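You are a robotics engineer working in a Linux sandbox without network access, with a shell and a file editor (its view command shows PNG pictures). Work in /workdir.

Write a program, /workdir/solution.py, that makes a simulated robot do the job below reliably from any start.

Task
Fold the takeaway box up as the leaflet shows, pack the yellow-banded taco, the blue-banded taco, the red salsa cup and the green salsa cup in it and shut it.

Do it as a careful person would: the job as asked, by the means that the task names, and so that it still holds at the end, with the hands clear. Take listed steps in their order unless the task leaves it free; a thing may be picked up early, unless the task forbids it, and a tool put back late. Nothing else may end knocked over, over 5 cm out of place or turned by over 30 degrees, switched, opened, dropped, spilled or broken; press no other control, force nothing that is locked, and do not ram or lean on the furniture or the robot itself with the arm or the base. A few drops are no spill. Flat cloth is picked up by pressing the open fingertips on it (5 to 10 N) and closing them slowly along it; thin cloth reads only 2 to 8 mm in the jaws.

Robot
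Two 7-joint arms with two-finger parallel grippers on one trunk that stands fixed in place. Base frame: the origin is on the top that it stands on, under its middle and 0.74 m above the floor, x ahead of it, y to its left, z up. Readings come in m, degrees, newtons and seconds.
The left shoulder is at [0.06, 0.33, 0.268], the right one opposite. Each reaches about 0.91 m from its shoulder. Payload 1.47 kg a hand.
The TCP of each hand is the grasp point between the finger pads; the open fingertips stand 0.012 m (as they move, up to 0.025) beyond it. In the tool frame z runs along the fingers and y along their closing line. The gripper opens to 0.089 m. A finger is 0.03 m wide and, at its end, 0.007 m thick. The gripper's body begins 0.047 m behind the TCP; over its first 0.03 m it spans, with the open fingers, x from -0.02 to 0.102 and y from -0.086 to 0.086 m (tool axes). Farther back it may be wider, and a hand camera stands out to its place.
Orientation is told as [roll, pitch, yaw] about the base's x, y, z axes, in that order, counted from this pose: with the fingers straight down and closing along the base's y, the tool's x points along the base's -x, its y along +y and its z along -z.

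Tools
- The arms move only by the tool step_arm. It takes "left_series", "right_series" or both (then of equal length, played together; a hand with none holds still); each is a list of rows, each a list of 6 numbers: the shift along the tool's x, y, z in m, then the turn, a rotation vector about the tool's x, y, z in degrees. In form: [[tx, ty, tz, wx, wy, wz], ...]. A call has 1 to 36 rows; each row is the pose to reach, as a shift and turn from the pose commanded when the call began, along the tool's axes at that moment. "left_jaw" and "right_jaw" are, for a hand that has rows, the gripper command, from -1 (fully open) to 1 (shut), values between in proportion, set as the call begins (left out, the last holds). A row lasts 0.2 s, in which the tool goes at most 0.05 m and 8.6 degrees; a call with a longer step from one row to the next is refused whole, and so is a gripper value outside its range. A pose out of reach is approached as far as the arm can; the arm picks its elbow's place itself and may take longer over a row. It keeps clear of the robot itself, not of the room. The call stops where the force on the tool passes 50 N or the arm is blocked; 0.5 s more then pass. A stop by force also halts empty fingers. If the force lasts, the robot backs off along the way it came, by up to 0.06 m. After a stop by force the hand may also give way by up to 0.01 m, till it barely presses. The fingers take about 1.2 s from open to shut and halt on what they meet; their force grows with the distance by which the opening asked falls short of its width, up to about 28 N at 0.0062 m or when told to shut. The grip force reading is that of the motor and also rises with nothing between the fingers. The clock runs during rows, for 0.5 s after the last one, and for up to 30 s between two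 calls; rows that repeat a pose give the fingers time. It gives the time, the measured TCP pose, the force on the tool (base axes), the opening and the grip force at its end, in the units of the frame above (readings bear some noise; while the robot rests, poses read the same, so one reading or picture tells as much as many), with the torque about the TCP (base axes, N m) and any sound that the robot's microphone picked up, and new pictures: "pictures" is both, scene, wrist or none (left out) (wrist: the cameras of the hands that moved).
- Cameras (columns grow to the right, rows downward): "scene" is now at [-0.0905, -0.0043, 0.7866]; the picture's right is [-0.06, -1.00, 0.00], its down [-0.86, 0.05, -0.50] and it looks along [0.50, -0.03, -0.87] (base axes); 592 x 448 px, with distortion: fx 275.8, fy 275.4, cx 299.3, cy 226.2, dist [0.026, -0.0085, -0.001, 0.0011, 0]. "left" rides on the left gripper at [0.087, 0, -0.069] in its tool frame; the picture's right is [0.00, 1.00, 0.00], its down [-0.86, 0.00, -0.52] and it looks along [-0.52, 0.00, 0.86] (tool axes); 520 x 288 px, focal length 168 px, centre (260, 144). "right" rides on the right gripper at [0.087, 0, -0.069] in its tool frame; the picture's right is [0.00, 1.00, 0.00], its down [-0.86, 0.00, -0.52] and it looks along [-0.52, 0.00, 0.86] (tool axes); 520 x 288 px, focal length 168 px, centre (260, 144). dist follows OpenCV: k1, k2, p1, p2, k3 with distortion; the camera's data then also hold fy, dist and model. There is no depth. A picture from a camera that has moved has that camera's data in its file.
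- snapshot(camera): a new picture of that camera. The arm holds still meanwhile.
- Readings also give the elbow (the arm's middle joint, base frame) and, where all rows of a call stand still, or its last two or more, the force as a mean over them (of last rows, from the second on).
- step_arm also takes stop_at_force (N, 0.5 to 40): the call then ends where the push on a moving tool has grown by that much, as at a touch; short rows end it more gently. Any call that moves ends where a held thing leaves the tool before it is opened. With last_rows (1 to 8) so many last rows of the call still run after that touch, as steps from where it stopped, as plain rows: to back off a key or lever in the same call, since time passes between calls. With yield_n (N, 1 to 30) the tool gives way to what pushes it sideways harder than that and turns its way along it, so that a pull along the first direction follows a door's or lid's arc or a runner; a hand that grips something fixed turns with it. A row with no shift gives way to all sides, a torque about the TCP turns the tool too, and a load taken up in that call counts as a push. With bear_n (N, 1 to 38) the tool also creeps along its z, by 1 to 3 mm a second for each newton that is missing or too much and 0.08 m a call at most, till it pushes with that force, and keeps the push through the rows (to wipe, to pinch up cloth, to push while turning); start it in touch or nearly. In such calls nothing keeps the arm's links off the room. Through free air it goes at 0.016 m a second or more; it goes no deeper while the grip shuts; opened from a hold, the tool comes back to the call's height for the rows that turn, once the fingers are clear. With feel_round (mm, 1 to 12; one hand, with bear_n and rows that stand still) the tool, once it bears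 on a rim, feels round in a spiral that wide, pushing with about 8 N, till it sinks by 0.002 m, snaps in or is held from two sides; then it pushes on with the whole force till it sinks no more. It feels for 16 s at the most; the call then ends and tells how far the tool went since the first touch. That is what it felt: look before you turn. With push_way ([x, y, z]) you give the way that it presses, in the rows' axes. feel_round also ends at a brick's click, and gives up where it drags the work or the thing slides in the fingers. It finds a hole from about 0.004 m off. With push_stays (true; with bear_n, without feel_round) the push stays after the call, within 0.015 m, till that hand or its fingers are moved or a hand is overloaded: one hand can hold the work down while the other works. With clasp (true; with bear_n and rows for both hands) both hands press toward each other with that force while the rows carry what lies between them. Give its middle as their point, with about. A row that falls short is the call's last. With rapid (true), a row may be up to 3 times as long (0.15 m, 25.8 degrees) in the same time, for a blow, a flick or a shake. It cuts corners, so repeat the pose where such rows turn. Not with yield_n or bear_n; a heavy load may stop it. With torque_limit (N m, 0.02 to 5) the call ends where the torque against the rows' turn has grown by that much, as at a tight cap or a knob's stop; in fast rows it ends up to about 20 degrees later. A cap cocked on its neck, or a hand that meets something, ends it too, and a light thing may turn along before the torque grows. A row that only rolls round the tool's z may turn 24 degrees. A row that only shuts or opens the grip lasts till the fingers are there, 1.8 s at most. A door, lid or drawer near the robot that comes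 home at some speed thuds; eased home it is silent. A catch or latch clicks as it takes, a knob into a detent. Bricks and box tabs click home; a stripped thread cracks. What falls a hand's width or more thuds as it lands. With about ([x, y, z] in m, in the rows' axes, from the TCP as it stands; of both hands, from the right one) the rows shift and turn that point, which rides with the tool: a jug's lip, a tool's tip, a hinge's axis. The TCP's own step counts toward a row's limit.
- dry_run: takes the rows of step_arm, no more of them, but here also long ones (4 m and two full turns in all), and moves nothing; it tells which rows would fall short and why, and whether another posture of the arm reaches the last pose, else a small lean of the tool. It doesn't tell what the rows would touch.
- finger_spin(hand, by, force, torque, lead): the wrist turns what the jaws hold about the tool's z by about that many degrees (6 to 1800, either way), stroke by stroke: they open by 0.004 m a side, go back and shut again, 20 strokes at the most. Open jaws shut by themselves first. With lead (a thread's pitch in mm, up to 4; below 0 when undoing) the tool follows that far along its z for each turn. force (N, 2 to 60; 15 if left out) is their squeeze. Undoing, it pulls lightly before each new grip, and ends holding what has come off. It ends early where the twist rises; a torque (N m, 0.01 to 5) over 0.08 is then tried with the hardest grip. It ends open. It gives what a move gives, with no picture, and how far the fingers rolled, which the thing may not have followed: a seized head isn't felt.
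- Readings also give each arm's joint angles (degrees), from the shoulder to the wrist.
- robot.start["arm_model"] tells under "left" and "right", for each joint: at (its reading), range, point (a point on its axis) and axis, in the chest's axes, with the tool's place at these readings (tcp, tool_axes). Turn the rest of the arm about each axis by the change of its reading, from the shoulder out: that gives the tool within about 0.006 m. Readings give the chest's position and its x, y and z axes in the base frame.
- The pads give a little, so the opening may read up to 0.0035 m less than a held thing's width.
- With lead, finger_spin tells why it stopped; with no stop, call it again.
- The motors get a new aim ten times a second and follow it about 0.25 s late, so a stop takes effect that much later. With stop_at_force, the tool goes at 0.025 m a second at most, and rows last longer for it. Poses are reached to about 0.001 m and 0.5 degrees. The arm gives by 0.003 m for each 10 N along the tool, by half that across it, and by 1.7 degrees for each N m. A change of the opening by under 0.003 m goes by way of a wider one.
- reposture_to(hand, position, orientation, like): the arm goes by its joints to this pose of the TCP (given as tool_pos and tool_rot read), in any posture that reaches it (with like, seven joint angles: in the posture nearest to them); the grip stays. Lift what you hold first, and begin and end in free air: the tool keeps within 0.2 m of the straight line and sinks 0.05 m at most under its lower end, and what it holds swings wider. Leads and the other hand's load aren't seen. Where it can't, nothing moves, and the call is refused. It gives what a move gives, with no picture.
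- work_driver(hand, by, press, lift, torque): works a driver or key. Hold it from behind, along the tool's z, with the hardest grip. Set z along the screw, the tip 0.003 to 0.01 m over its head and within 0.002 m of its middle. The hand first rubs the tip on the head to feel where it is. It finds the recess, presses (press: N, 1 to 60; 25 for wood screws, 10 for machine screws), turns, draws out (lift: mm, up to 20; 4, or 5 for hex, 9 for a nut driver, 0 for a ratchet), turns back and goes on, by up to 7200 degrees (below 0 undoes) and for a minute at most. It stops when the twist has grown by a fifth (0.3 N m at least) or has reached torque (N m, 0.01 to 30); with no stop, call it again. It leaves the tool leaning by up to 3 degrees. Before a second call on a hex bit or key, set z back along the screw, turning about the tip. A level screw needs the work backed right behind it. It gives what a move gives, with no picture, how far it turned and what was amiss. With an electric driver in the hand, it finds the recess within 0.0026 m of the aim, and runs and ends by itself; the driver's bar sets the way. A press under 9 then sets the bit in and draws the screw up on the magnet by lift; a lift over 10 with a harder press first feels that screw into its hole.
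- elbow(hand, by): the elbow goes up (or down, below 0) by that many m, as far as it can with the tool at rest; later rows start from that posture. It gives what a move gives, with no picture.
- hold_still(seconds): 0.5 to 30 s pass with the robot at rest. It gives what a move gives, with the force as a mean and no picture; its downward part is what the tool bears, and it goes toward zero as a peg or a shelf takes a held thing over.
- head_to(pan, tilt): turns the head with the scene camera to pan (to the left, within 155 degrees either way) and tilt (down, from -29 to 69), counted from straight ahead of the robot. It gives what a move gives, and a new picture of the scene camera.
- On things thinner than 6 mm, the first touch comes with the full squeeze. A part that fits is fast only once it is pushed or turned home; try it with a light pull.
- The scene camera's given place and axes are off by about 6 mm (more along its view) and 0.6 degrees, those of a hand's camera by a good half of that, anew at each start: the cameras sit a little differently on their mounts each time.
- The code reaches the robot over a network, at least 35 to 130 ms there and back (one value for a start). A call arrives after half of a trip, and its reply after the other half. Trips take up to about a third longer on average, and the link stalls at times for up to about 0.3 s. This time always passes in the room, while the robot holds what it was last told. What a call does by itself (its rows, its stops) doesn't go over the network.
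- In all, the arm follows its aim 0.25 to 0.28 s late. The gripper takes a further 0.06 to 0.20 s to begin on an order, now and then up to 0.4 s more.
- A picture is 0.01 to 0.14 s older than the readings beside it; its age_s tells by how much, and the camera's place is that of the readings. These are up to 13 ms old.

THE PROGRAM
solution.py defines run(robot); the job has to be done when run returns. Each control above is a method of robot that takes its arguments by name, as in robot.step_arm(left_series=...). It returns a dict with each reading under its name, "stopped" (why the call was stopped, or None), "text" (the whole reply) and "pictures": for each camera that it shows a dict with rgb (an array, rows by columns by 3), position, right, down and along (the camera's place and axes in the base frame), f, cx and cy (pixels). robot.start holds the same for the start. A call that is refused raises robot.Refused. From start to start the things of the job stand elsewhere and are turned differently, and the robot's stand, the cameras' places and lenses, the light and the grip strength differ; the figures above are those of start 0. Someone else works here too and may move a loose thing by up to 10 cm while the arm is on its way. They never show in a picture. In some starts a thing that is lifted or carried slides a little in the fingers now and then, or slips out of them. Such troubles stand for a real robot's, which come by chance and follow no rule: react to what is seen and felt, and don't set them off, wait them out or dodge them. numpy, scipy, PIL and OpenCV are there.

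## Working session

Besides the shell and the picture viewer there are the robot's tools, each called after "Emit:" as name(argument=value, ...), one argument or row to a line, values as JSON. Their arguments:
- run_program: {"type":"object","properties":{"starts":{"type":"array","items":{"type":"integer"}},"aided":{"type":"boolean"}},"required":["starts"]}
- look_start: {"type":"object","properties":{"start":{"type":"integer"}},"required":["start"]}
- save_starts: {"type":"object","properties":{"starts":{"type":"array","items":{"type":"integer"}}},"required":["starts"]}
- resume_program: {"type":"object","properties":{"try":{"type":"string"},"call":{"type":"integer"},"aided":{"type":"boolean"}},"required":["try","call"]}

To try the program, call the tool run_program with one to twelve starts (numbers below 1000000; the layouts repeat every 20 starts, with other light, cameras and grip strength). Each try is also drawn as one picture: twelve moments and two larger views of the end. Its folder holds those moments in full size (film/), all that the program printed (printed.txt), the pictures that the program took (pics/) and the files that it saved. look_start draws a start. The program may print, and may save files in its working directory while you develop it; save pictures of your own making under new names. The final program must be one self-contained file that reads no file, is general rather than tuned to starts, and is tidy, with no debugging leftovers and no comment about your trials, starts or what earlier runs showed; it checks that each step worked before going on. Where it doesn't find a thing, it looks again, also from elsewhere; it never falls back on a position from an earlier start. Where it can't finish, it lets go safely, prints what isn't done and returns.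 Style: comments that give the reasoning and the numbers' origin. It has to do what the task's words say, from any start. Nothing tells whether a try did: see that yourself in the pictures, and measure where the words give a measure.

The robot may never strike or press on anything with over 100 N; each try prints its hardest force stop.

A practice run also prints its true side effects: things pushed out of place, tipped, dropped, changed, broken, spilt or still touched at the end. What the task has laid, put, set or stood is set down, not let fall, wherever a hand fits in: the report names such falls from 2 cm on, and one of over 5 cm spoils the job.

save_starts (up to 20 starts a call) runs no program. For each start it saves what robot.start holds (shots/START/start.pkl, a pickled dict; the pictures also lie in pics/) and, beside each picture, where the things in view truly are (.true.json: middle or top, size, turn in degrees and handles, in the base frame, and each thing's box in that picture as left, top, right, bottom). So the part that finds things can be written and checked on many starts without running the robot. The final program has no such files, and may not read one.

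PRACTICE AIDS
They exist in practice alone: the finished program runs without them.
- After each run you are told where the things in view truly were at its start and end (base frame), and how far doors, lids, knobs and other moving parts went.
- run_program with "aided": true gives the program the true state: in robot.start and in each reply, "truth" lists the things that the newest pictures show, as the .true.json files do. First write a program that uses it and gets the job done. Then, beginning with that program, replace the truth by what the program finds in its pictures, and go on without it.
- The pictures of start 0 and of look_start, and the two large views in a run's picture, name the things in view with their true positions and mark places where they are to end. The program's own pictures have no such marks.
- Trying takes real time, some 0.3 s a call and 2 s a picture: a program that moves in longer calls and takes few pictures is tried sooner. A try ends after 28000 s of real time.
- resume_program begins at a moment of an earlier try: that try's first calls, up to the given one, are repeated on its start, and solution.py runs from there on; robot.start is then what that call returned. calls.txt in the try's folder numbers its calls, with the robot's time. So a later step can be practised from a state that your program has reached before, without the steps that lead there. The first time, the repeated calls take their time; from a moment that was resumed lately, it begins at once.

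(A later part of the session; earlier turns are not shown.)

```bash
cd /workdir && ls runs/088_start2 && cat dev/lg.py && cat dev/hook.py && cat dev/build.py && python3 dev/lg.py 088_start2 | tail -80
```

```text
calls.txt
film
film.png
log.txt
looks.pkl
pics
printed.txt
solution.py
state.pkl
"""python3 dev/lg.py RUN [from-step [to-step]]: summary, or the whole log of some steps"""
import sys,glob,re
for r in sorted(glob.glob(f'/workdir/runs/{sys.argv[1]}*')):
    print('#####',r.split('/')[-1]); on=False
    T={float(m.group(2)):int(m.group(1)) for m in (re.match(r'\s*(\d+)\D.*?([\d.]+) s',c) for c in open(r+'/calls.txt')) if m}
    for l in open(r+'/log.txt'):
        l=l.rstrip()
        if l.startswith('===='):
            t=float(re.search(r' t([\d.]+)',l).group(1)); l=re.sub(r' cpu.*','',l)+(f' @{T[min(T,key=lambda u:abs(u-t))]}' if T else '')
            if len(sys.argv)>2: on=sys.argv[2] in l or on and len(sys.argv)>3 and sys.argv[3] not in l
        if (on if len(sys.argv)>2 else not l.startswith('  ') or '!!' in l and 'left the tool' not in l): print(l[:200])


# ======================================================================= development hooks
import pickle, sys, time, glob, copy, builtins
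STOP_AFTER = None
_log = open('log.txt', 'w'); _looks = open('looks.pkl', 'wb'); _states = open('state.pkl', 'wb')
def log(*a):
    builtins.print(*[str(np.round(x, 4).tolist()).replace(' ', '') if isinstance(x, np.ndarray) else (round(x, 4) if isinstance(x, float) else x) for x in a], file=_log, flush=True)
def print(*a):
    builtins.print(*a); log('PRINT', *a)
TN = {'front wall': 'front', 'back wall': 'back', 'lid': 'lid', 'tuck flap': 'tuck'}
for _t, _h in (('right', 'left'), ('left', 'right')):
    TN.update({f'{_t} {k}': f'{_h} {v}' for k, v in {'front ear': 'front ear', 'back ear': 'back ear', 'outer wall': 'outer', 'wall top': 'rim', 'inner wall': 'inner', 'lid wing': 'wing'}.items()})
def short(k): return ''.join(w[0] for w in k.split()).upper() if ' ' in k else k
def true_card(T):
    c = {}
    if 'takeaway box' in T:
        t = T['takeaway box']; c['x'], c['y'] = t['centre'][:2]; c['turn'] = t['yaw'] - 90
    pv = [np.array(T[n]['pivot']) for n in ('right outer wall', 'left outer wall') if n in T]
    if len(pv) == 2:
        d = pv[0] - pv[1]; c['turn'] = math.degrees(math.atan2(-d[0], d[1]))
        if 'x' not in c: c['x'], c['y'] = (pv[0] + pv[1])[:2] / 2
    for n, t in T.items():
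        if n in TN: c[TN[n]] = t['now']
    return c
class Spy:
    def __init__(s, robot):
        s.r = robot; s.start = robot.start; s.Refused = robot.Refused; s.T = {}; s.n = 0
    def __getattr__(s, name):
        f = getattr(s.r, name)
        def call(**kw):
            r = f(**kw); s.n += 1
            if name not in ('snapshot', 'dry_run'): s.T = {}
            for t in r.get('truth') or []: s.T[t['name'].replace('takeaway box ', '')] = t
            extra = [l for l in r.get('text', '').split('\n') if l and not l.startswith(('t:', 'left_', 'right_', 'chest', 'head', 'left joints', 'right joints', 'stops so far'))]
            if name in ('step_arm', 'reposture_to', 'hold_still') and extra or name == 'dry_run' and 'fall short' in r['text']: log('   !!', name, str(extra)[:230])
            return r
        return call
def where():
    f = sys._getframe(2); pre = ''
    while f.f_code.co_name in ('go', '_go', 'travel', 'feel_to', 'jaws', 'steer', 'swing', '<lambda>', 'look', '_look', 'sight', 'confirm'):
        pre = pre or {'travel': 'T', 'feel_to': 'F', 'jaws': 'J'}.get(f.f_code.co_name, ''); f = f.f_back
    return f'{f.f_code.co_name}:{f.f_lineno - f.f_code.co_firstlineno}{pre}'
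def state(h):
    p = h.pose; tip = h.job.card.to_box(p[:3] + tool_axes(p)[:, 2] * finger_length(h.width))
    return f"{h.name[0].upper()}{np.round(tip * 1000).astype(int).tolist()} e{np.round(h.job.card.axes.T @ (p - h.aim)[:3] * 1000).astype(int).tolist()} F{np.round(h.force).astype(int).tolist()} w{h.width * 1000:.1f} g{h.grip:.0f}".replace(', ', ',')
def patch():
    global review, see_to, box_moved, route, survey
    go0, look0, review0, see0, moved0, route0, sight0, survey0 = Hand.go, Job.look, review, see_to, box_moved, route, Job.sight, survey
    def _go(s, *a, **kw):
        w = where()
        try: return go0(s, *a, **kw)
        finally:
            log(f'  {w} t{s.job.reply["t"]:.0f}', state(s), state(s.other) if np.linalg.norm(s.other.force) > 3 else '')
            if any(k in w for k in globals().get('WATCH', ())):
                s.job.look(); log('      joints', *[np.round(q.reading('joint angles')).astype(int) for q in s.job.hands.values()]); c = true_card(s.job.robot.T); log('      truth', {short(k): round(v) for k, v in c.items() if k in FOLDS and abs(v) > 1}, trace(s.job))
    def _look(s, *c):
        v = look0(s, *c)
        pickle.dump(dict(kind=where(), t=s.reply['t'], card=dict(s.card), edge=s.edge, food=dict(s.food), packed=dict(s.packed), tabs=dict(s.tabs), worked=list(s.worked), truth=list(s.robot.T.values()), cams={k: (c.error.copy(), c.cast.copy()) for k, c in s.cameras.items()},
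                         pics={n: {k: x for k, x in w.picture.items() if k != 'rgb'} for n, w in zip(c or s.cameras, v)}), _looks); _looks.flush()
        return v
    def compare(job, tag):
        c = true_card(job.robot.T); k = job.card
        e = [round(float(k[q] - c[q]) * f, 1) for q, f in (('x', 1000), ('y', 1000), ('turn', 1)) if q in c]
        log(tag, f't{job.reply["t"]} at[{k["x"]:.3f},{k["y"]:.3f},{k["turn"]:.0f}] err{e} fit{getattr(job, "agreed", 0):.2f}'.replace(', ', ','), *[f'{short(q)}={k[q]:.0f}' + (f'/{c[q]:.0f}' if q in c and abs(c[q] - k[q]) > 3.5 else '') for q in FOLDS if abs(k[q]) > 5 or abs(c.get(q, 0)) > 5])
    def food(job):
        o = []
        for n in TACOS + CUPS:
            t = job.robot.T.get(n); p = job.food.get(n)
            if n in job.packed and t: o.append(f'{n[:3]}IN{np.round(job.card.to_box(np.array(t["centre"])) * 1000).astype(int).tolist()}y{wrapped(t["yaw"] - job.card["turn"], 180):.0f}t{t["tilt"]}')
            elif t and p is not None: o.append(f'{n[:3]}{np.round((p[:2] - t["centre"][:2]) * 1000).astype(int).tolist()}' + (f'y{wrapped(p[2] - t["yaw"], 180):.0f}' if n in TACOS else '') + (f'LYING{p[2]:.0f}' if p[3] else '') + (f't{t["tilt"]}' if t['tilt'] else ''))
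            elif n not in job.packed: o.append(f'{n[:3]}{"?" if p is None else "+"}')
        return ' '.join(o).replace(', ', ',')
    refit0 = Job.refit
    def _refit(s, views):
        c, a = refit0(s, views); s.agreed = a; return c, a
    def _review(h):
        review0(h); compare(h.job, 'REVIEW')
        log('  joints', *[np.round(q.reading('joint angles')).astype(int) for q in h.job.hands.values()])
        if len(h.job.locked) == 2: log('FOOD', food(h.job))
    def _survey(job):
        survey0(job); compare(job, 'SURVEY'); log('FOOD', food(job), 'edge', job.edge)
    def _moved(h):
        r = moved0(h)
        if r: compare(h.job, 'MOVED')
        return r
    def _sight(s, h, n, *a):
        p = sight0(s, h, n, *a); t = s.robot.T.get(n)
        log('SIGHT', n[:3], None if p is None else (np.round(p, 3) if not t else np.round(np.r_[(p[:2] - t['centre'][:2]) * 1000, wrapped(p[2] - t['yaw'], 180) if n in TACOS else p[2], p[3], t['tilt']])))
        return p
    def _route(room, a, b, **kw):
        p = route0(room, a, b, **kw); P = [a] + p
        g = min(room.gaps(np.linspace(u, v, 6)).min() for u, v in zip(P, P[1:]))
        if g < min(.008, room.gaps(np.array([a, b])).min() - .003): log('TIGHT', round(g, 3), room.gaps(np.array([a, b])))
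        return p
    def _see(job, what, done, step):
        if getattr(job, 'skip_to', what) != what: return
        job.__dict__.pop('skip_to', None)
        pickle.dump(dict(what=what, t=job.reply['t'], pos=job.left.pose[:3], card=dict(job.card), keep={k: copy.deepcopy(getattr(job, k)) for k in ('tabs', 'edge', 'food', 'packed')}, cams={k: (c.error, c.cast) for k, c in job.cameras.items()}, aims={k: h.aim for k, h in job.hands.items()}), _states); _states.flush()
        log('====', what, f't{job.reply["t"]} cpu{time.process_time():.0f} real{time.time() - T0:.0f}')
        see0(job, what, done, step)
        if what == STOP_AFTER: raise SystemExit
    Hand.go, Job.look, review, see_to, box_moved, route, Job.sight, Job.refit, survey = _go, _look, _review, _see, _moved, _route, _sight, _refit, _survey
    global go_over
    over0 = go_over
    def _over(h, n):
        g = over0(h, n); log('GRASP', n[:3], np.round(h.job.food[n], 3), np.round(g, 3)); return g
    go_over = _over
    init0 = Job.__init__
    def _init(s, robot):
        init0(s, robot)
        if robot.start['t'] > 1:
            best = None
            for f in sorted(glob.glob(f'/workdir/runs/{globals().get("STATE", "*")}/state.pkl')):
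                with open(f, 'rb') as fh, contextlib.suppress(EOFError):
                    while True:
                        l = pickle.load(fh); d = abs(l['t'] - robot.start['t']) + 100 * np.linalg.norm(l['pos'] - s.left.pose[:3])
                        if best is None or d < best[0] - 1e-6: best = (d, l, f)
            d, l, f = best; log('RESTORE', f, d, l['what']); s.skip_to = globals().get('SKIP_TO', l['what']); s.card = s.seen_card = Card(l['card']); s.__dict__.update(l['keep']); s.food = {k: np.r_[p, 0][:4] for k, p in s.food.items()}
            for k, (e, c) in l['cams'].items(): s.cameras[k].error, s.cameras[k].cast = e, c
            for k, h in s.hands.items(): h.aim = l['aims'][k]
            review(s.left)
    Job.__init__ = _init
def trace(job):
    T = job.robot.T; o = []; F = lambda p: np.round(job.card.to_box(np.array(p)) * 1000).astype(int).tolist()
    if 'takeaway box' in T: o.append(f"box{F(T['takeaway box']['centre'])}")
    if 'tuck flap' in T and T['tuck flap']['now'] > 10:
        t = T['tuck flap']; p = np.array(t['pivot']); d = unit(np.array(t['handles'][0]) - p); o.append(f"crease{F(p)[::2]} edge{F(p + d * .0515)[::2]}")
    return ' '.join(o)
patch(); run0 = run; T0 = time.time()
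def run(robot):
    with contextlib.suppress(SystemExit): run0(Spy(robot))
    log('END', f'cpu{time.process_time():.0f} real{time.time() - T0:.0f}')
"""python3 dev/build.py [final | NAME=VALUE ...]"""
import glob,sys
src='\n\n\n'.join(open(f).read().strip('\n') for f in sorted(glob.glob('/workdir/src/*.py')))+'\n'
for i,l in enumerate(src.split('\n')):
    if len(l)>100: print('long line',i+1,l[:60])
open('/workdir/dev/final.py','w').write(src)
if sys.argv[1:]!=['final']: src+=open('/workdir/dev/hook.py').read()+'\n'.join(sys.argv[1:])+'\n'
compile(src,'solution.py','exec'); open('/workdir/solution.py','w').write(src); print(len(src.split('\n')),'lines')
SURVEY t46.2 at[0.255,-0.086,-11] err[-0.4,-0.3,0.1] fit0.00
FOOD yel[-1,-2]y0 blu[-4,-2]y3 red[0,-2] gre[-1,-1] edge 0.406
==== raise the front wall t46.2 @18
REVIEW t128.0 at[0.254,-0.087,-11] err[-0.1,-1.0,0.2] fit0.96 front=92 LFE=-29 RFE=-30
==== crease the back wall t128.0 @53
REVIEW t157.9 at[0.378,-0.000,0] err[-0.1,-0.1,-0.2] fit0.96 front=92 LFE=-30 RFE=-30
REVIEW t222.5 at[0.378,-0.001,0] err[-0.3,-0.2,-0.0] fit0.95 front=92 back=33 LFE=-30 RFE=-30
==== crease the right rim t222.5 @95
REVIEW t268.4 at[0.380,-0.003,-1] err[-0.1,-0.5,0.2] fit0.93 front=92 back=33 LFE=-30 RR=51 RFE=-30
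==== crease the left rim t268.4 @115
REVIEW t316.6 at[0.380,-0.002,-1] err[-0.0,-0.4,0.1] fit0.95 front=92 back=33 LR=53 LFE=-30 RR=51 RFE=-30
==== raise the back wall t316.6 @137
REVIEW t376.8 at[0.380,-0.003,-1] err[-0.0,-1.3,0.0] fit0.95 front=92 back=88 LR=53 LFE=-30 LBE=-13 RR=52 RFE=-30 RBE=-13
==== fold the left ears in t376.8 @158
REVIEW t442.8 at[0.382,-0.004,-2] err[-0.7,-0.9,-0.3] fit0.99 front=84 back=79 LR=53 LFE=87 LBE=91/87 RR=51 RFE=-29 RBE=-13
==== fold the right ears in t442.8 @185
REVIEW t511.1 at[0.382,-0.004,-2] err[-0.9,-1.1,-0.3] fit0.98 front=79 back=81 LR=53 LFE=87 LBE=91/87 RR=51 RFE=90 RBE=89/83
==== lock one side wall t511.1 @214
   !! step_arm ['heard: click, click']
REVIEW t599.5 at[0.382,-0.006,-3] err[-0.5,-1.6,-0.2] fit0.97 front=92 back=86 LR=53 LFE=87 LBE=91/87 RO=92 RR=90/86 RI=90 RFE=87 RBE=81
==== lock the other side wall t599.5 @257
   !! step_arm ['heard: click, click']
REVIEW t680.5 at[0.383,-0.005,-4] err[-0.7,-1.0,0.0] fit0.97 front=90 back=85 LO=93/90 LR=89 LI=90 LFE=82/90 LBE=89 RO=90 RR=89 RI=91 RFE=90 RBE=90
==== pack the yellow-banded taco t680.5 @296
REVIEW t710.2 at[0.341,-0.001,-0] err[-0.7,-0.5,-0.0] fit0.96 front=89 back=85 LO=90 LR=89 LI=91 LFE=90 LBE=90 RO=90 RR=89 RI=91 RFE=90 RBE=90
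FOOD yel[-2,-2]y9 blu[0,0]y1 red[0,-1] gre[0,-1]
GRASP yel [0.341,-0.321,-30.0,0.0] [-30.0,12.0,0.0,0.0]
SIGHT yel [-1.0,-2.0,1.0,0.0,0.0]
SIGHT yel None
PRINT While trying to pack the yellow-banded taco: the yellow-banded taco is gone.
REVIEW t726.2 at[0.341,-0.001,-0] err[-0.8,-0.6,-0.0] fit0.95 front=89 back=85 LO=90 LR=89 LI=91 LFE=90 LBE=90 RO=90 RR=89 RI=91 RFE=90 RBE=90
FOOD yel[-2,-3]y2 blu[1,0]y1 red[-1,0] gre[-1,-1]
GRASP yel [0.327,-0.254,-40.0,0.0] [-40.0,12.0,0.0,0.0]
SIGHT yel [-1.0,-1.0,0.0,0.0,0.0]
SIGHT yel [-1.0,-1.0,0.0,0.0,0.0]
SIGHT yel [-3.0,-1.0,-1.0,0.0,0.0]
REVIEW t767.8 at[0.342,-0.002,-1] err[-0.5,-0.9,0.0] fit0.97 front=89 back=85 LO=90 LR=89 LI=91 LFE=90 LBE=90 RO=90 RR=89 RI=91 RFE=90 RBE=90
FOOD yelIN[-2,-44,17]y1t0 blu[0,0]y1 red[0,-1] gre[0,0]
==== pack the blue-banded taco t767.8 @348
GRASP blu [0.219,-0.377,-78.0,0.0] [-78.0,28.0,0.0,0.0]
SIGHT blu [-1.0,-2.0,0.0,0.0,0.0]
SIGHT blu [-0.0,-1.0,1.0,0.0,0.0]
SIGHT blu [-2.0,-1.0,0.0,0.0,0.0]
REVIEW t809.5 at[0.341,-0.001,-2] err[-0.5,-0.7,-0.1] fit0.97 front=89 back=85 LO=90 LR=89 LI=91 LFE=90 LBE=90 RO=90 RR=89 RI=91 RFE=90 RBE=90
FOOD yelIN[-2,-47,17]y1t0 bluIN[-2,10,17]y1t0 red[0,-1] gre[0,0]
==== make room for the cups t809.5 @373
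SIGHT blu [-2.0,-1.0,0.0,0.0,0.0]
REVIEW t830.9 at[0.341,-0.001,-1] err[-0.4,-0.7,-0.0] fit0.97 front=89 back=85 LO=90 LR=89 LI=91 LFE=90 LBE=90 RO=90 RR=89 RI=91 RFE=90 RBE=90
FOOD yelIN[-2,-57,17]y-1t0 bluIN[-1,-18,17]y-1t0 red[-1,-1] gre[0,-1]
==== pack the red salsa cup t830.9 @387
GRASP red [0.097,0.192,0.0,0.0] [330.0,28.0,0.0,0.0]
SIGHT red [-1.0,-1.0,0.0,0.0,0.0]
SIGHT red [-1.0,-1.0,0.0,0.0,0.0]
SIGHT red [-1.0,-1.0,0.0,0.0,0.0]
REVIEW t873.1 at[0.341,-0.001,-2] err[-0.4,-0.8,-0.1] fit0.97 front=89 back=85 LO=90 LR=89 LI=91 LFE=90 LBE=90 RO=90 RR=89 RI=91 RFE=90 RBE=90
FOOD yelIN[-2,-57,17]y-0t0 bluIN[-1,-18,17]y-0t0 redIN[-28,41,18]y65t0 gre[0,0]
==== pack the green salsa cup t873.1 @412
GRASP gre [0.19,0.233,0.0,0.0] [345.0,20.0,0.0,0.0]
SIGHT gre [-0.0,0.0,0.0,0.0,0.0]
SIGHT gre [-1.0,-1.0,0.0,0.0,0.0]
SIGHT gre [-0.0,-0.0,0.0,0.0,0.0]
REVIEW t915.0 at[0.341,-0.000,-2] err[-0.3,-0.5,-0.1] fit0.98 front=89 back=85 LO=90 LR=89 LI=91 LFE=90 LBE=90 RO=90 RR=89 RI=91 RFE=90 RBE=90
FOOD yelIN[-2,-58,17]y-0t0 bluIN[-1,-19,17]y-0t0 redIN[-28,41,18]y65t0 greIN[20,42,18]y53t0
==== fold the left wing in t915.0 @437
REVIEW t964.6 at[0.340,-0.000,-2] err[-0.4,-0.2,-0.1] fit0.97 front=89 back=85 LO=90 LR=89 LI=91 LFE=90 LBE=90 LW=97 RO=90 RR=89 RI=91 RFE=90 RBE=90
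FOOD yelIN[-1,-57,17]y-0t0 bluIN[0,-18,17]y-0t0 redIN[-28,40,18]y65t0 greIN[21,42,18]y52t0
==== fold the right wing in t964.6 @455
REVIEW t1015.4 at[0.343,-0.000,-1] err[-0.1,-1.4,0.0] fit0.96 front=89 back=85 LO=90 LR=89 LI=91 LFE=90 LBE=90 LW=97 RO=90 RR=89 RI=91 RFE=90 RBE=90 RW=96
FOOD yelIN[-2,-57,17]y-1t0 bluIN[-1,-18,17]y-1t0 redIN[-28,41,18]y64t0 greIN[22,42,18]y51t0
==== crease the flap and the lid t1015.4 @473
REVIEW t1066.8 at[0.340,0.000,-1] err[-0.2,-0.9,-0.2] fit0.98 front=88 back=90 lid=24 tuck=48 LO=90 LR=89 LI=91 LFE=90 LBE=90 LW=97 RO=90 RR=89 RI=91 RFE=90 RBE=90 RW=97
FOOD yelIN[1,-57,17]y-1t0 bluIN[2,-18,17]y-1t0 redIN[-26,40,18]y64t0 greIN[24,43,18]y51t0
==== shut the lid t1066.8 @493
REVIEW t1143.0 at[0.347,0.001,-2] err[0.6,-0.9,0.4] fit0.97 front=89 back=92 lid=87/91 tuck=85/89 LO=90 LR=89 LI=91 LFE=90 LBE=90 LW=97 RO=90 RR=89 RI=91 RFE=90 RBE=90 RW=97
FOOD yelIN[0,-59,17]y-0t0 bluIN[1,-19,17]y-0t0 redIN[-27,41,18]y65t0 greIN[23,43,18]y52t0
==== bring the box back from the table's edge t1143.0 @527
REVIEW t1164.2 at[0.324,0.000,0] err[-0.3,-0.7,0.1] fit0.97 front=89 back=91 lid=87/91 tuck=84 LO=90 LR=89 LI=91 LFE=90 LBE=90 LW=97 RO=90 RR=89 RI=91 RFE=90 RBE=90 RW=97
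FOOD
PRINT The box is folded, packed and shut.
END cpu108 real1369
```

```bash
cd /workdir && cat src/00_head.py src/10_card.py src/20_vision.py
```

```text
"""Fold a takeaway box from its flat blank, pack two tacos and two salsa cups, and shut it.

Order of the work, as on the leaflet: front and back wall up, their ears in, each side wall up
and rolled over the ears till its tabs click, food in, the lid's wings in, lid down with its
flap tucked behind the front wall.

Card springs back by 45 to 70 degrees, so every crease is bent well past its place and held for
some seconds. A flat panel cannot be got at from above, so the blank is worked at the table's
edge, where a finger can come from below. After each step the hands draw back and a jointed
model of the card is fitted to the pictures; it gives the box's place and every fold's angle.

Lengths are in m and angles in degrees unless said otherwise. The box frame has its origin in
the middle of the box's floor, X toward the front wall, Y to the left and Z up.
"""
import contextlib
import itertools
import math
import re
from functools import partial

import cv2
import numpy as np
from scipy.spatial import cKDTree
from scipy.spatial.transform import Rotation

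HANDS = ('left', 'right')
SIDE = {'left': 1, 'right': -1}
OTHER = {'left': 'right', 'right': 'left'}


class GiveUp(Exception):
    """The job cannot be carried on."""


def unit(vector):
    return np.asarray(vector, float) / np.linalg.norm(vector)


def heading(angle):
    """Cosine and sine of an angle."""
    return np.array([math.cos(math.radians(angle)), math.sin(math.radians(angle))])


def turned(rotation_vector):
    """Matrix (or matrices) of a rotation vector in degrees."""
    return Rotation.from_rotvec(rotation_vector, degrees=True).as_matrix()


def wrapped(angle, period=360):
    return (angle + period / 2) % period - period / 2


# ---------------------------------------------------------------------------- the card

HALF_THICK = 0.0015  # the card is 3 mm thick; creases lie in its middle plane


def blank_panels():
    """name: (parent, point on the crease, direction away from the parent, outline), in mm.

    The outlines are those of the flat blank in the box frame, measured in top views of it.
    """
    def both(half):
        return half + [(x, -y) for x, y in half[::-1]]

    panels = {
        'floor': (None, None, None, both([(64, 98.3), (-64, 98.3)])),
        'front': ('floor', (64, 0), (1, 0),
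                  both([(64, 95), (121.2, 95), (121.2, 11), (113, 6)])),
        'back': ('floor', (-64, 0), (-1, 0), both([(-64, 95), (-122.5, 95)])),
        'lid': ('back', (-122.5, 0), (-1, 0), both([(-122.5, 86.5), (-245.5, 86.5)])),
        'tuck': ('lid', (-245.5, 0), (-1, 0),
                 both([(-245.5, 82.4), (-278, 82.4), (-291, 77), (-296.3, 64)])),
    }
    one_side = {
        'outer': ('floor', [(64, 98.3), (64, 156.3), (-64, 156.3), (-64, 98.3)]),
        'rim': ('outer', [(61.5, 156.3), (61.5, 163.2), (-61.5, 163.2), (-61.5, 156.3)]),
        'inner': ('rim', [(61.5, 163.2), (58, 218.5), (46, 218.5), (44, 221.2), (22, 221.2),
                          (20, 218.5), (-20, 218.5), (-22, 221.2), (-44, 221.2), (-46, 218.5),
                          (-58, 218.5), (-61.5, 163.2)]),
        'front ear': ('front', [(67, 95), (69, 154), (103, 154), (117.6, 129), (120.5, 95)]),
        'back ear': ('back', [(-67, 95), (-69, 154), (-103, 154), (-117.6, 129), (-120.5, 95)]),
        'wing': ('lid', [(-123, 86.5), (-125, 96), (-136.5, 111.5), (-158, 128.3),
                         (-178, 136.8), (-220.7, 136.8), (-240, 86.5)]),
    }
    for hand, s in SIDE.items():
        for name, (parent, outline) in one_side.items():
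            parent = f'{hand} {parent}' if parent in one_side else parent
            panels[f'{hand} {name}'] = (parent, (0, outline[0][1] * s), (0, s),
                                        [(x, y * s) for x, y in outline])
    return panels


PANELS = blank_panels()
FOLDS = list(PANELS)[1:]
OUTLINES = {name: np.c_[panel[3], np.zeros(len(panel[3]))] / 1000
            for name, panel in PANELS.items()}


def rim_points(outline, step):
    """Points along an outline, and the outline's direction at each."""
    points, ways = [], []
    for a, b in zip(outline, np.roll(outline, -1, 0)):
        count = max(1, round(np.linalg.norm(b - a) / step))
        points += [a + (b - a) * (i + 0.5) / count for i in range(count)]
        ways += [unit(b - a)] * count
    return np.array(points), np.array(ways)


def face_points(outline, step):
    """Points that cover a panel, its rim included."""
    flat = outline[:, :2].astype(np.float32)
    low, high = flat.min(0), flat.max(0)
    inside = [(x, y, 0) for x in np.arange(low[0], high[0], step)
              for y in np.arange(low[1], high[1], step)
              if cv2.pointPolygonTest(flat, (float(x), float(y)), False) > 0]
    return np.vstack([outline, rim_points(outline, step)[0]] + inside)


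RIMS = {name: rim_points(outline, 0.004) for name, outline in OUTLINES.items()}
FACES = {name: face_points(outline, 0.008) for name, outline in OUTLINES.items()}


class Card(dict):
    """The box's place ('x', 'y', 'turn') and the angle of each fold (0 is flat, 90 is up)."""

    def __init__(self, values=()):
        super().__init__(dict.fromkeys(['x', 'y', 'turn'] + FOLDS, 0.0))
        self.update(values)

    def but(self, changes):
        return Card({**self, **changes})

    @property
    def origin(self):
        return np.array([self['x'], self['y'], 0.0])

    @property
    def axes(self):
        return turned([0, 0, self['turn']])

    def to_box(self, point):
        return self.axes.T @ (point - self.origin)

    def to_base(self, point):
        return self.origin + self.axes @ point

    def frames(self):
        """For each panel the rotation and shift that take its flat outline to the base frame."""
        bends = turned([np.array([PANELS[n][2][1], -PANELS[n][2][0], 0]) * self[n] for n in FOLDS])
        frames = {'floor': (self.axes, self.origin + [0, 0, HALF_THICK])}
        for name, bend in zip(FOLDS, bends):
            rotation, shift = frames[PANELS[name][0]]
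            crease = np.r_[PANELS[name][1], 0] / 1000
            frames[name] = (rotation @ bend, shift + rotation @ (crease - bend @ crease))
        return frames

    def faces(self, between=None):
        """Both faces of every panel (or of those whose plane parts two points), as polygons."""
        return [(OUTLINES[name] + [0, 0, z]) @ rotation.T + shift
                for name, (rotation, shift) in self.frames().items()
                if between is None or np.prod((between - shift) @ rotation[:, 2]) < 0
                for z in (-HALF_THICK, HALF_THICK)]

    def cloud(self):
        """Points all over the card, in the base frame."""
        return np.vstack([FACES[n] @ rotation.T + shift
                          for n, (rotation, shift) in self.frames().items()])


# ---------------------------------------------------------------------------- seeing the card

CARD_TINT = np.array([0.23, 0.34])  # ln(R/G) and ln(G/B) of lit card under neutral light


def ramp(values, middle, width):
    """A soft threshold, from -1 to 1."""
    return np.clip((values - middle) / width, -1, 1)


class Camera:
    """What is learnt about a camera: its error on the mount, and its colour cast."""

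    def __init__(self, shift, tilt):
        self.error = np.zeros(6)  # shift and rotation vector in the camera's own axes
        self.doubt = np.repeat([shift, tilt], 3)
        self.cast = np.zeros(2)


class View:
    """One picture, with maps that tell card, cloth and hidden parts from one another."""

    def __init__(self, camera, picture):
        self.camera, self.picture = camera, picture
        self.rgb = picture['rgb'].astype(np.float32)
        self.axes = np.array([picture[k] for k in ('right', 'down', 'along')], float)
        self.focal = np.array([picture['f'], picture.get('fy', picture['f'])])
        self.centre = np.array([picture['cx'], picture['cy']])
        self.size = np.array(self.rgb.shape[1::-1])
        self.sort_pixels()

    def sort_pixels(self):
        """Colour ratios do not change with shade, so the pixels are sorted by them.

        ln(R/G) is 0.15 or more on card and under 0 on the green and white cloth. ln(G/B) is
        0.3 or more on card, 0.2 on the floor and under 0.12 on the white robot. The fingers
        are nearly black. Where robot or fingers are, the card may be hidden.
        """
        logs = np.log(cv2.GaussianBlur(self.rgb, (0, 0), 0.6) + 3)
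        self.red = logs[..., 0] - logs[..., 1] - np.float32(self.camera.cast[0])
        self.warm = logs[..., 1] - logs[..., 2] - np.float32(self.camera.cast[1])
        self.light = np.exp(logs.max(2))
        self.light /= np.median(self.light)
        hidden = (self.light < 0.36) | ((self.warm < 0.11) & (np.abs(self.red) < 0.11))
        hidden = cv2.morphologyEx(hidden.astype(np.uint8), cv2.MORPH_OPEN, np.ones((4, 4)))
        self.shown = 1 - cv2.dilate(hidden, np.ones((5, 5))).astype(np.float32)
        self.card = np.minimum(ramp(self.red, 0.08, 0.05), ramp(self.warm, 0.265, 0.04))
        self.card *= self.shown

    @property
    def place(self):
        return self.picture['position'] + self.camera.error[:3] @ self.axes

    def project(self, points):
        """Pixels of base frame points. What lies behind the camera lands far outside."""
        seen = (points - self.place) @ (self.axes.T @ turned(self.camera.error[3:]))
        flat = np.clip(seen[..., :2] / np.maximum(seen[..., 2:], 0.01), -30, 30)
        if self.picture.get('dist') is not None:
            k1, k2, p1, p2, k3 = self.picture['dist']
            x, y = flat[..., 0], flat[..., 1]
            r = np.minimum(x * x + y * y, 2.5)  # the lens model holds only inside the picture
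            grow = 1 + k1 * r + k2 * r ** 2 + k3 * r ** 3
            flat = np.stack([x * grow + 2 * p1 * x * y + p2 * (r + 2 * x * x),
                             y * grow + p1 * (r + 2 * y * y) + 2 * p2 * x * y], -1)
        return flat * self.focal + self.centre

    def ray(self, pixel):
        """The direction of a pixel; two corrections take up the lens and the mount."""
        aim = np.array(pixel, float)
        for _ in range(3):
            ray = unit(np.r_[(aim - self.centre) / self.focal, 1] @ self.axes)
            aim += pixel - self.project(self.place + ray)
        return ray

    def paint(self, faces):
        """The mask of the pixels that these polygons of the base frame cover."""
        mask = np.zeros(self.size[::-1], np.uint8)
        if not faces:
            return mask
        corners = np.round(self.project(np.vstack(faces)) * 16).astype(np.int32)
        for polygon in np.split(corners, np.cumsum([len(face) for face in faces[:-1]])):
            cv2.fillPoly(mask, [polygon], 1, shift=4)
        return mask


def sample(image, pixels):
    """An image's values at an array (rows by columns by 2) of pixels; 0 outside it."""
    return cv2.remap(image, pixels.astype(np.float32), None, cv2.INTER_LINEAR)


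def cover(views, card):
    """Pixels of card that the model covers, less the pixels of anything else that it covers."""
    faces = card.faces()
    masks = [view.paint(faces) for view in views]
    return sum(cv2.mean(v.card, mask)[0] * cv2.countNonZero(mask) for v, mask in zip(views, masks))


def outline_marks(view, card):
    """Points of the model's silhouette: panel, point on the blank, pixel, outward normal."""
    names, flats, places, ahead = [], [], [], []
    for name, (rotation, shift) in card.frames().items():
        points, ways = RIMS[name]
        both = np.stack([points - [0, 0, HALF_THICK], points + [0, 0, HALF_THICK]])
        names += [name] * len(points)
        flats.append(both)
        places.append(both @ rotation.T + shift)
        ahead.append((both[0] + 0.001 * ways) @ rotation.T + shift)
    flats, pixels = np.concatenate(flats, 1), view.project(np.concatenate(places, 1))
    along = view.project(np.vstack(ahead)) - pixels[0]
    pace = np.linalg.norm(along, axis=1) + 1e-9
    normals = along[:, ::-1] * [1, -1] / pace[:, None]
    mask = view.paint(card.faces()).astype(np.float32)
    every, marks = np.arange(len(names)), []
    for outward in (normals, -normals):
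        # Of the card's two faces the one that reaches farther out makes the silhouette.
        face = (pixels * outward).sum(-1).argmax(0)
        pixel = pixels[face, every]
        across = sample(mask, pixel[:, None] + outward[:, None] * np.array([-3, 1.8, 4])[:, None])
        keep = (across[:, 0] > 0.5) & (across[:, 1:].max(1) < 0.5) & (pace > 0.15)
        keep &= ((pixel > 5) & (pixel < view.size - 6)).all(1)
        marks.append((np.array(names)[keep], flats[face, every][keep], pixel[keep], outward[keep]))
    return [np.concatenate(part) for part in zip(*marks)]


def find_edges(view, pixels, normals, reach):
    """How far along each normal the card ends (NaN where it does not), and which are in sight."""
    steps = np.arange(-reach - 4, reach + 4.1, 0.5)
    lines = pixels[:, None] + normals[:, None] * steps[:, None]
    card, colour = sample(view.card, lines), sample(view.rgb, lines)
    # Three pixels of card followed by three of something else make a step of 1.
    step = cv2.filter2D(card, -1, np.array([[1.0] * 6 + [0] * 3 + [-1.0] * 6]) / 12)
    best = 8 + (step - 0.25 * np.abs(steps) / reach)[:, 8:-8].argmax(1)
    rows = np.arange(len(pixels))
    # Colour ratios are blurred; the sharpest change of colour near by gives the exact place.
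    slope = np.linalg.norm(np.gradient(colour, axis=1), axis=2)
    weights = (slope * np.exp(-((steps - steps[best][:, None]) / 2) ** 2)) ** 4 + 1e-9
    offsets = (weights * steps).sum(1) / weights.sum(1)
    in_sight = sample(view.shown, lines)[:, np.abs(steps) <= 3].min(1) > 0.5
    return np.where(step[rows, best] > 0.6, offsets, np.nan), in_sight


def fit_outline(views, card, doubt, cameras=(), reaches=(10, 7, 5, 3, 3, 2)):
    """Gauss-Newton fit of the model's silhouette to the card's edges in all views.

    doubt gives the values that are free, each with how far it may be off. The errors of the
    given cameras are fitted along with them. Returns the card, and the share of its outline
    in sight that has an edge within 1.5 pixels.
    """
    card, keys = Card(card), list(doubt)
    spread = np.concatenate([[doubt[k] for k in keys]] + [c.doubt for c in cameras])
    prior = np.concatenate([[card[k] for k in keys]] + [np.zeros(6) for c in cameras])
    values = np.concatenate([[card[k] for k in keys]] + [c.error for c in cameras])

    def apply(values):
        card.update(zip(keys, values))
        for camera, error in zip(cameras, values[len(keys):].reshape(-1, 6)):
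            camera.error = error

    def misses(values, matches):
        apply(values)
        frames, out = card.frames(), []
        rotations, shifts = (np.array(part) for part in zip(*frames.values()))
        for view, panel, flats, targets, normals in matches:
            points = np.einsum('nij,nj->ni', rotations[panel], flats) + shifts[panel]
            out.append(((view.project(points) - targets) * normals).sum(1))
        return np.concatenate(out)

    agreed = 0.0
    for reach in reaches:
        matches, in_sight = [], 0
        for view in views:
            names, flats, pixels, normals = outline_marks(view, card)
            if len(names):
                offsets, shown = find_edges(view, pixels, normals, reach)
                found = np.isfinite(offsets)
                panel = np.array([list(PANELS).index(name) for name in names])
                targets = pixels + normals * offsets[:, None]
                matches.append((view, *(a[found] for a in (panel, flats, targets, normals))))
                in_sight += (shown | found).sum()
        if in_sight < 50:
            return card, 0.0
        miss = misses(values, matches)
        slopes = np.array([misses(values + nudge, matches) - miss
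                           for nudge in np.diag(spread * 0.01)]).T / 0.01
        change = np.zeros(len(values))
        for _ in range(4):
            # Neighbouring marks share their errors, so each counts as good to 2 pixels only.
            weights = 0.25 / (1 + ((miss + slopes @ change) / (0.35 * reach)) ** 2)
            change = -np.linalg.solve((slopes.T * weights) @ slopes + np.eye(len(values)),
                                      slopes.T @ (weights * miss) + (values - prior) / spread)
        values = values + change * spread
        agreed = (np.abs(misses(values, matches)) < 1.5).sum() / in_sight
    return card, agreed


def scan(views, card, key, values):
    """The card with one fold set to the value that covers best; a far one must do better."""
    scores = [cover(views, card.but({key: v})) - 1.5 * abs(v - card[key]) for v in values]
    return card.but({key: values[int(np.argmax(scores))]})


def grid(middle, spans, steps):
    """All combinations of values round a middle, as rows."""
    lines = [m + np.arange(-round(r / s), round(r / s) + 1) * s
             for m, r, s in zip(middle, spans, steps)]
    return np.stack(np.meshgrid(*lines), -1).reshape(-1, len(lines))


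def placed(points, places):
    """The points (rows) put at each of the places (rows of x, y, turn)."""
    rotations = turned(np.outer(places[:, 2], [0, 0, 1]))
    return points @ rotations.transpose(0, 2, 1) + (places * [1, 1, 0])[:, None]


def search(views, card, shift, turn):
    """The card moved, by up to shift and turn, to where most of it lies on card pixels."""
    points = card.but({'x': 0, 'y': 0, 'turn': 0}).cloud()[::17]
    best = [card['x'], card['y'], card['turn']]
    for spans, steps in (((shift, shift, turn), (0.015, 0.015, 7.5)),
                         ((0.012, 0.012, 6), (0.004, 0.004, 2))):
        places = grid(best, spans, steps)
        scores = [sum(sample(v.card, v.project(placed(points, part))).sum(1) for v in views)
                  for part in np.array_split(places, len(places) // 1000 + 1)]
        best = places[np.concatenate(scores).argmax()]
    return card.but(dict(zip(('x', 'y', 'turn'), best)))


def track(views, card, worked, loose):
    """Fit the card. Worked folds may be anywhere, loose ones near their last angle."""
    for key in worked:
        card = scan(views, card, key, np.arange(-60, 125, 6))
    doubt = {key: 8 if key in worked else 2 for key in FOLDS if key in loose or key in worked}
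    return fit_outline(views, card, {'x': 0.02, 'y': 0.02, 'turn': 6, **doubt})


def learn_cast(views, points):
    """Measure each camera's colour cast, and sort the pixels anew.

    At least a quarter of the points have to lie on the blank. It is the reddest large thing on
    the table, so its tint is found as the peak nearest to the reddest quarter.
    """
    for camera in {view.camera for view in views}:
        tints = np.vstack([sample(np.dstack([v.red, v.warm, v.light]), v.project(points[None]))[0]
                           for v in views if v.camera is camera])
        tints = tints[tints[:, 2] > 0.5, :2]
        if len(tints) > 200:
            peak = tints[tints[:, 0] >= np.percentile(tints[:, 0], 75)]
            for _ in range(6):
                peak = tints[np.linalg.norm(tints - np.median(peak, 0), axis=1) < 0.1]
            camera.cast += np.median(peak, 0) - CARD_TINT
    for view in views:
        view.sort_pixels()


def table_edge(views, card):
    """The x at which the green cloth ends, or None.

    The cloth hangs down beyond the edge, so only cameras over the table are asked.
    """
    xs, ys = np.arange(0.25, 0.55, 0.001), np.arange(-0.4, 0.4, 0.005)
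    table = np.stack([*np.meshgrid(xs, ys), np.zeros((len(ys), len(xs)))], -1)
    ends = []
    for view in views:
        pixels = view.project(table)
        clear = view.shown * (1 - cv2.dilate(view.paint(card.faces()), np.ones((5, 5))))
        cloth = sample(ramp(-view.red, -0.08, 0.05) * clear, pixels)
        step = cv2.filter2D(cloth, -1, np.array([[1.0] * 10 + [0] + [-1.0] * 10]) / 20)
        end = xs[step.argmax(1)]
        ends += list(end[(step.max(1) > 0.7) & (end > view.place[0])])
    return np.median(ends) if len(ends) > 20 else None


# ---------------------------------------------------------------------------- seeing the food

TACOS = ('yellow-banded taco', 'blue-banded taco')
CUPS = ('red salsa cup', 'green salsa cup')
TACO_SIZE = np.array([0.104, 0.039, 0.028])  # measured in top views; the band is 24 mm wide
CUP_WIDTH, CUP_HEIGHT = 0.045, 0.030  # the lid: a 30 mm disc of colour in a white ring
CUP_LYING = 77  # a cup tapers to a 32 mm foot, so on its side it has tipped by this much


def taco_model():
    """Points on a taco, a bar with round ends, their normals, and which are on the band."""
    x, angle = grid((0, 90), (0.049, 130), (0.0027, 10)).T
    slim = np.sqrt(1 - (np.maximum(np.abs(x) - 0.034, 0) / 0.018) ** 2)
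    normals = np.c_[0 * x, np.cos(np.radians(angle)), np.sin(np.radians(angle))]
    points = normals * slim[:, None] * TACO_SIZE / 2 + np.c_[x, 0 * x, 0 * x + TACO_SIZE[2] / 2]
    return points, normals, np.abs(x) < 0.012


def cup_model():
    """Points on a cup's lid, their normals, and which are on the coloured disc."""
    flat = grid((0, 0), (0.022, 0.022), (0.002, 0.002))
    radius = np.linalg.norm(flat, axis=1)
    flat, radius = flat[radius < CUP_WIDTH / 2], radius[radius < CUP_WIDTH / 2]
    points = np.c_[flat, np.full(len(flat), CUP_HEIGHT)]
    return points, np.tile([0, 0, 1.0], (len(flat), 1)), radius < 0.015


def tipped_cup_model(tipped):
    """The same for a whole cup that has tipped toward +x. Its body has the salsa's colour."""
    lid, up, disc = cup_model()
    z, angle = grid((0.0145, 0), (0.014, 175), (0.0035, 7)).T
    cos, sin = np.cos(np.radians(angle)), np.sin(np.radians(angle))
    radius = np.where(z > 0.027, CUP_WIDTH / 2, 0.016 + 0.17 * z)
    droop = (CUP_WIDTH / 2 - radius) / (z - 0.027)  # the rim hides what is close under it
    points = np.vstack([lid[::3], lid[disc][::3] * [1, 1, 0], np.c_[radius * cos, radius * sin, z]])
    normals = np.vstack([up[::3], -up[disc][::3],
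                         np.c_[cos, sin, droop] / np.hypot(1, droop)[:, None]])
    tip = turned([0, tipped, 0])
    points = (points - [0, 0, CUP_HEIGHT / 2]) @ tip.T
    return (points - [0, 0, points[:, 2].min()], normals @ tip.T,
            np.r_[disc[::3], disc[disc][::3], z < 0.027])


# For each food and each angle by which it may have tipped: its model, and how far that has to be
# shifted from a patch of colour and turned.
FOOD_MODELS = {**dict.fromkeys(TACOS, {0: (taco_model(), 0.012, 90)}),
               **dict.fromkeys(CUPS, {0: (cup_model(), 0.012, 0),
                                      CUP_LYING: (tipped_cup_model(CUP_LYING), 0.018, 180),
                                      180: (tipped_cup_model(180), 0.012, 0)})}


def food_maps(view, name, deepen):
    """Where the food's own colour is, and where its foil or white ring may be (-1 to 1).

    The limits lie about half way between each colour's ratios and those of card and cloth.
    Glare fades a lid's colour toward that of its white ring; deepen is a factor against that.
    """
    red, warm = view.red * deepen, 0.1 + (view.warm - 0.1) * deepen
    colour = {
        'yellow': np.minimum(ramp(warm, 0.8, 0.15), ramp(-np.abs(red - 0.28), -0.25, 0.1)),
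        'blue': np.minimum(ramp(-warm, 0.08, 0.1), ramp(-red, 0.15, 0.1)),
        'red': np.minimum(ramp(red, 0.35, 0.1), ramp(red - warm, 0.25, 0.1)),
        'green': np.minimum(ramp(warm, 0.52, 0.08), ramp(-red, 0.12, 0.08)),
    }[re.match(r'\w+', name).group()]
    colour = np.minimum(colour, ramp(view.light, 0.25, 0.05))
    # Foil and ring are grey or white: less warm than card and less green than the cloth.
    grey = ramp(view.red + 0.5 * (0.2 - view.warm), 0.0 if name in TACOS else -0.1, 0.04)
    return colour, np.minimum.reduce([grey, ramp(-view.warm, -0.33, 0.08), -colour])


def match_food(view, model, maps, clear, place, height):
    """Refine a rough place (x, y, turn). Returns it, and how well colour and rest agree."""
    (points, normals, coloured), most_shift, most_turn = model
    for shift, turn in zip((most_shift, 0.003, 0.001), np.minimum(most_turn, [180, 12, 3])):
        step = min(shift / 2, 0.006)
        places = grid(place, (shift, shift, turn), (step, step, min(turn / 3, 15) or 1))
        at = placed(points + [0, 0, height], places)
        # Each point counts by the area that it shows to the camera.
        facing = (placed(normals, places * [0, 0, 1]) * (view.place - at)).sum(2).clip(0)
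        pixels = view.project(at)
        # What a wall hides counts neither way, but a food that is mostly hidden cannot score.
        weights = facing * sample(clear, pixels)
        scores = np.array([(sample(image, pixels) * weights)[:, part].sum(1)
                           / (0.8 * weights + 0.2 * facing + 1e-9)[:, part].sum(1)
                           for image, part in zip(maps, (coloured, ~coloured))])
        best = scores.sum(0).argmax()
        place = places[best]
    return place, scores[:, best]


def inside(card, point):
    """Whether a point lies over the box's floor, between its walls."""
    return bool((np.abs(card.to_box(np.r_[point[:2], 0])[:2]) < [0.0625, 0.09]).all())


def find_food(views, name, card, edge, ways_up, expected=None):
    """Where a food is (x, y, turn, how far it has tipped), on the table or in the box, or None.

    Each patch of its colour that is over the table and of about its size (a band or a lid
    shows 2 to 12 square cm) is tried against its model. The good match seen from nearest wins.
    A lid that glare has faded looks much like the cloth, so it counts only where it is expected.
    """
    best, best_rank = None, 0.0
    passes = (1, 2.2) if name in CUPS and expected is not None else (1,)
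    for view, deepen in itertools.product(views, passes):
        maps = food_maps(view, name, deepen)
        _, _, stats, middles = cv2.connectedComponentsWithStats((maps[0] > 0).astype(np.uint8))
        for pixels, middle in zip(stats[1:, cv2.CC_STAT_AREA], middles[1:]):
            if pixels < 15:
                continue
            ray = view.ray(middle)
            point = view.place + ray * (0.027 - view.place[2]) / min(ray[2], -1e-3)
            depth = (point - view.place) @ view.axes[2]
            area = pixels * (depth / view.focal[0]) ** 2 * (ray @ view.axes[2])
            on_table = -0.15 < point[0] < edge + 0.04 and abs(point[1]) < 0.65
            # A ray flatter than 25 degrees may pass over the table to things beyond it.
            if ray[2] > -0.42 or not on_table or not 0.00012 < area < 0.0016:
                continue
            if deepen > 1 and np.linalg.norm(point[:2] - expected[:2]) > 0.02:
                continue
            clear = 1 - view.paint(card.faces(between=(view.place, point))).astype(np.float32)
            for tipped in ways_up:
                place, scores = match_food(view, FOOD_MODELS[name][tipped], maps, clear,
                                           [*point[:2], 0], 2 * HALF_THICK * inside(card, point))
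                rank = scores.mean() ** 3 * math.sqrt(pixels)
                if (scores > deepen * np.array([0.35, 0.15])).all() and rank > best_rank:
                    best, best_rank = np.r_[place, tipped], rank
    return best
```

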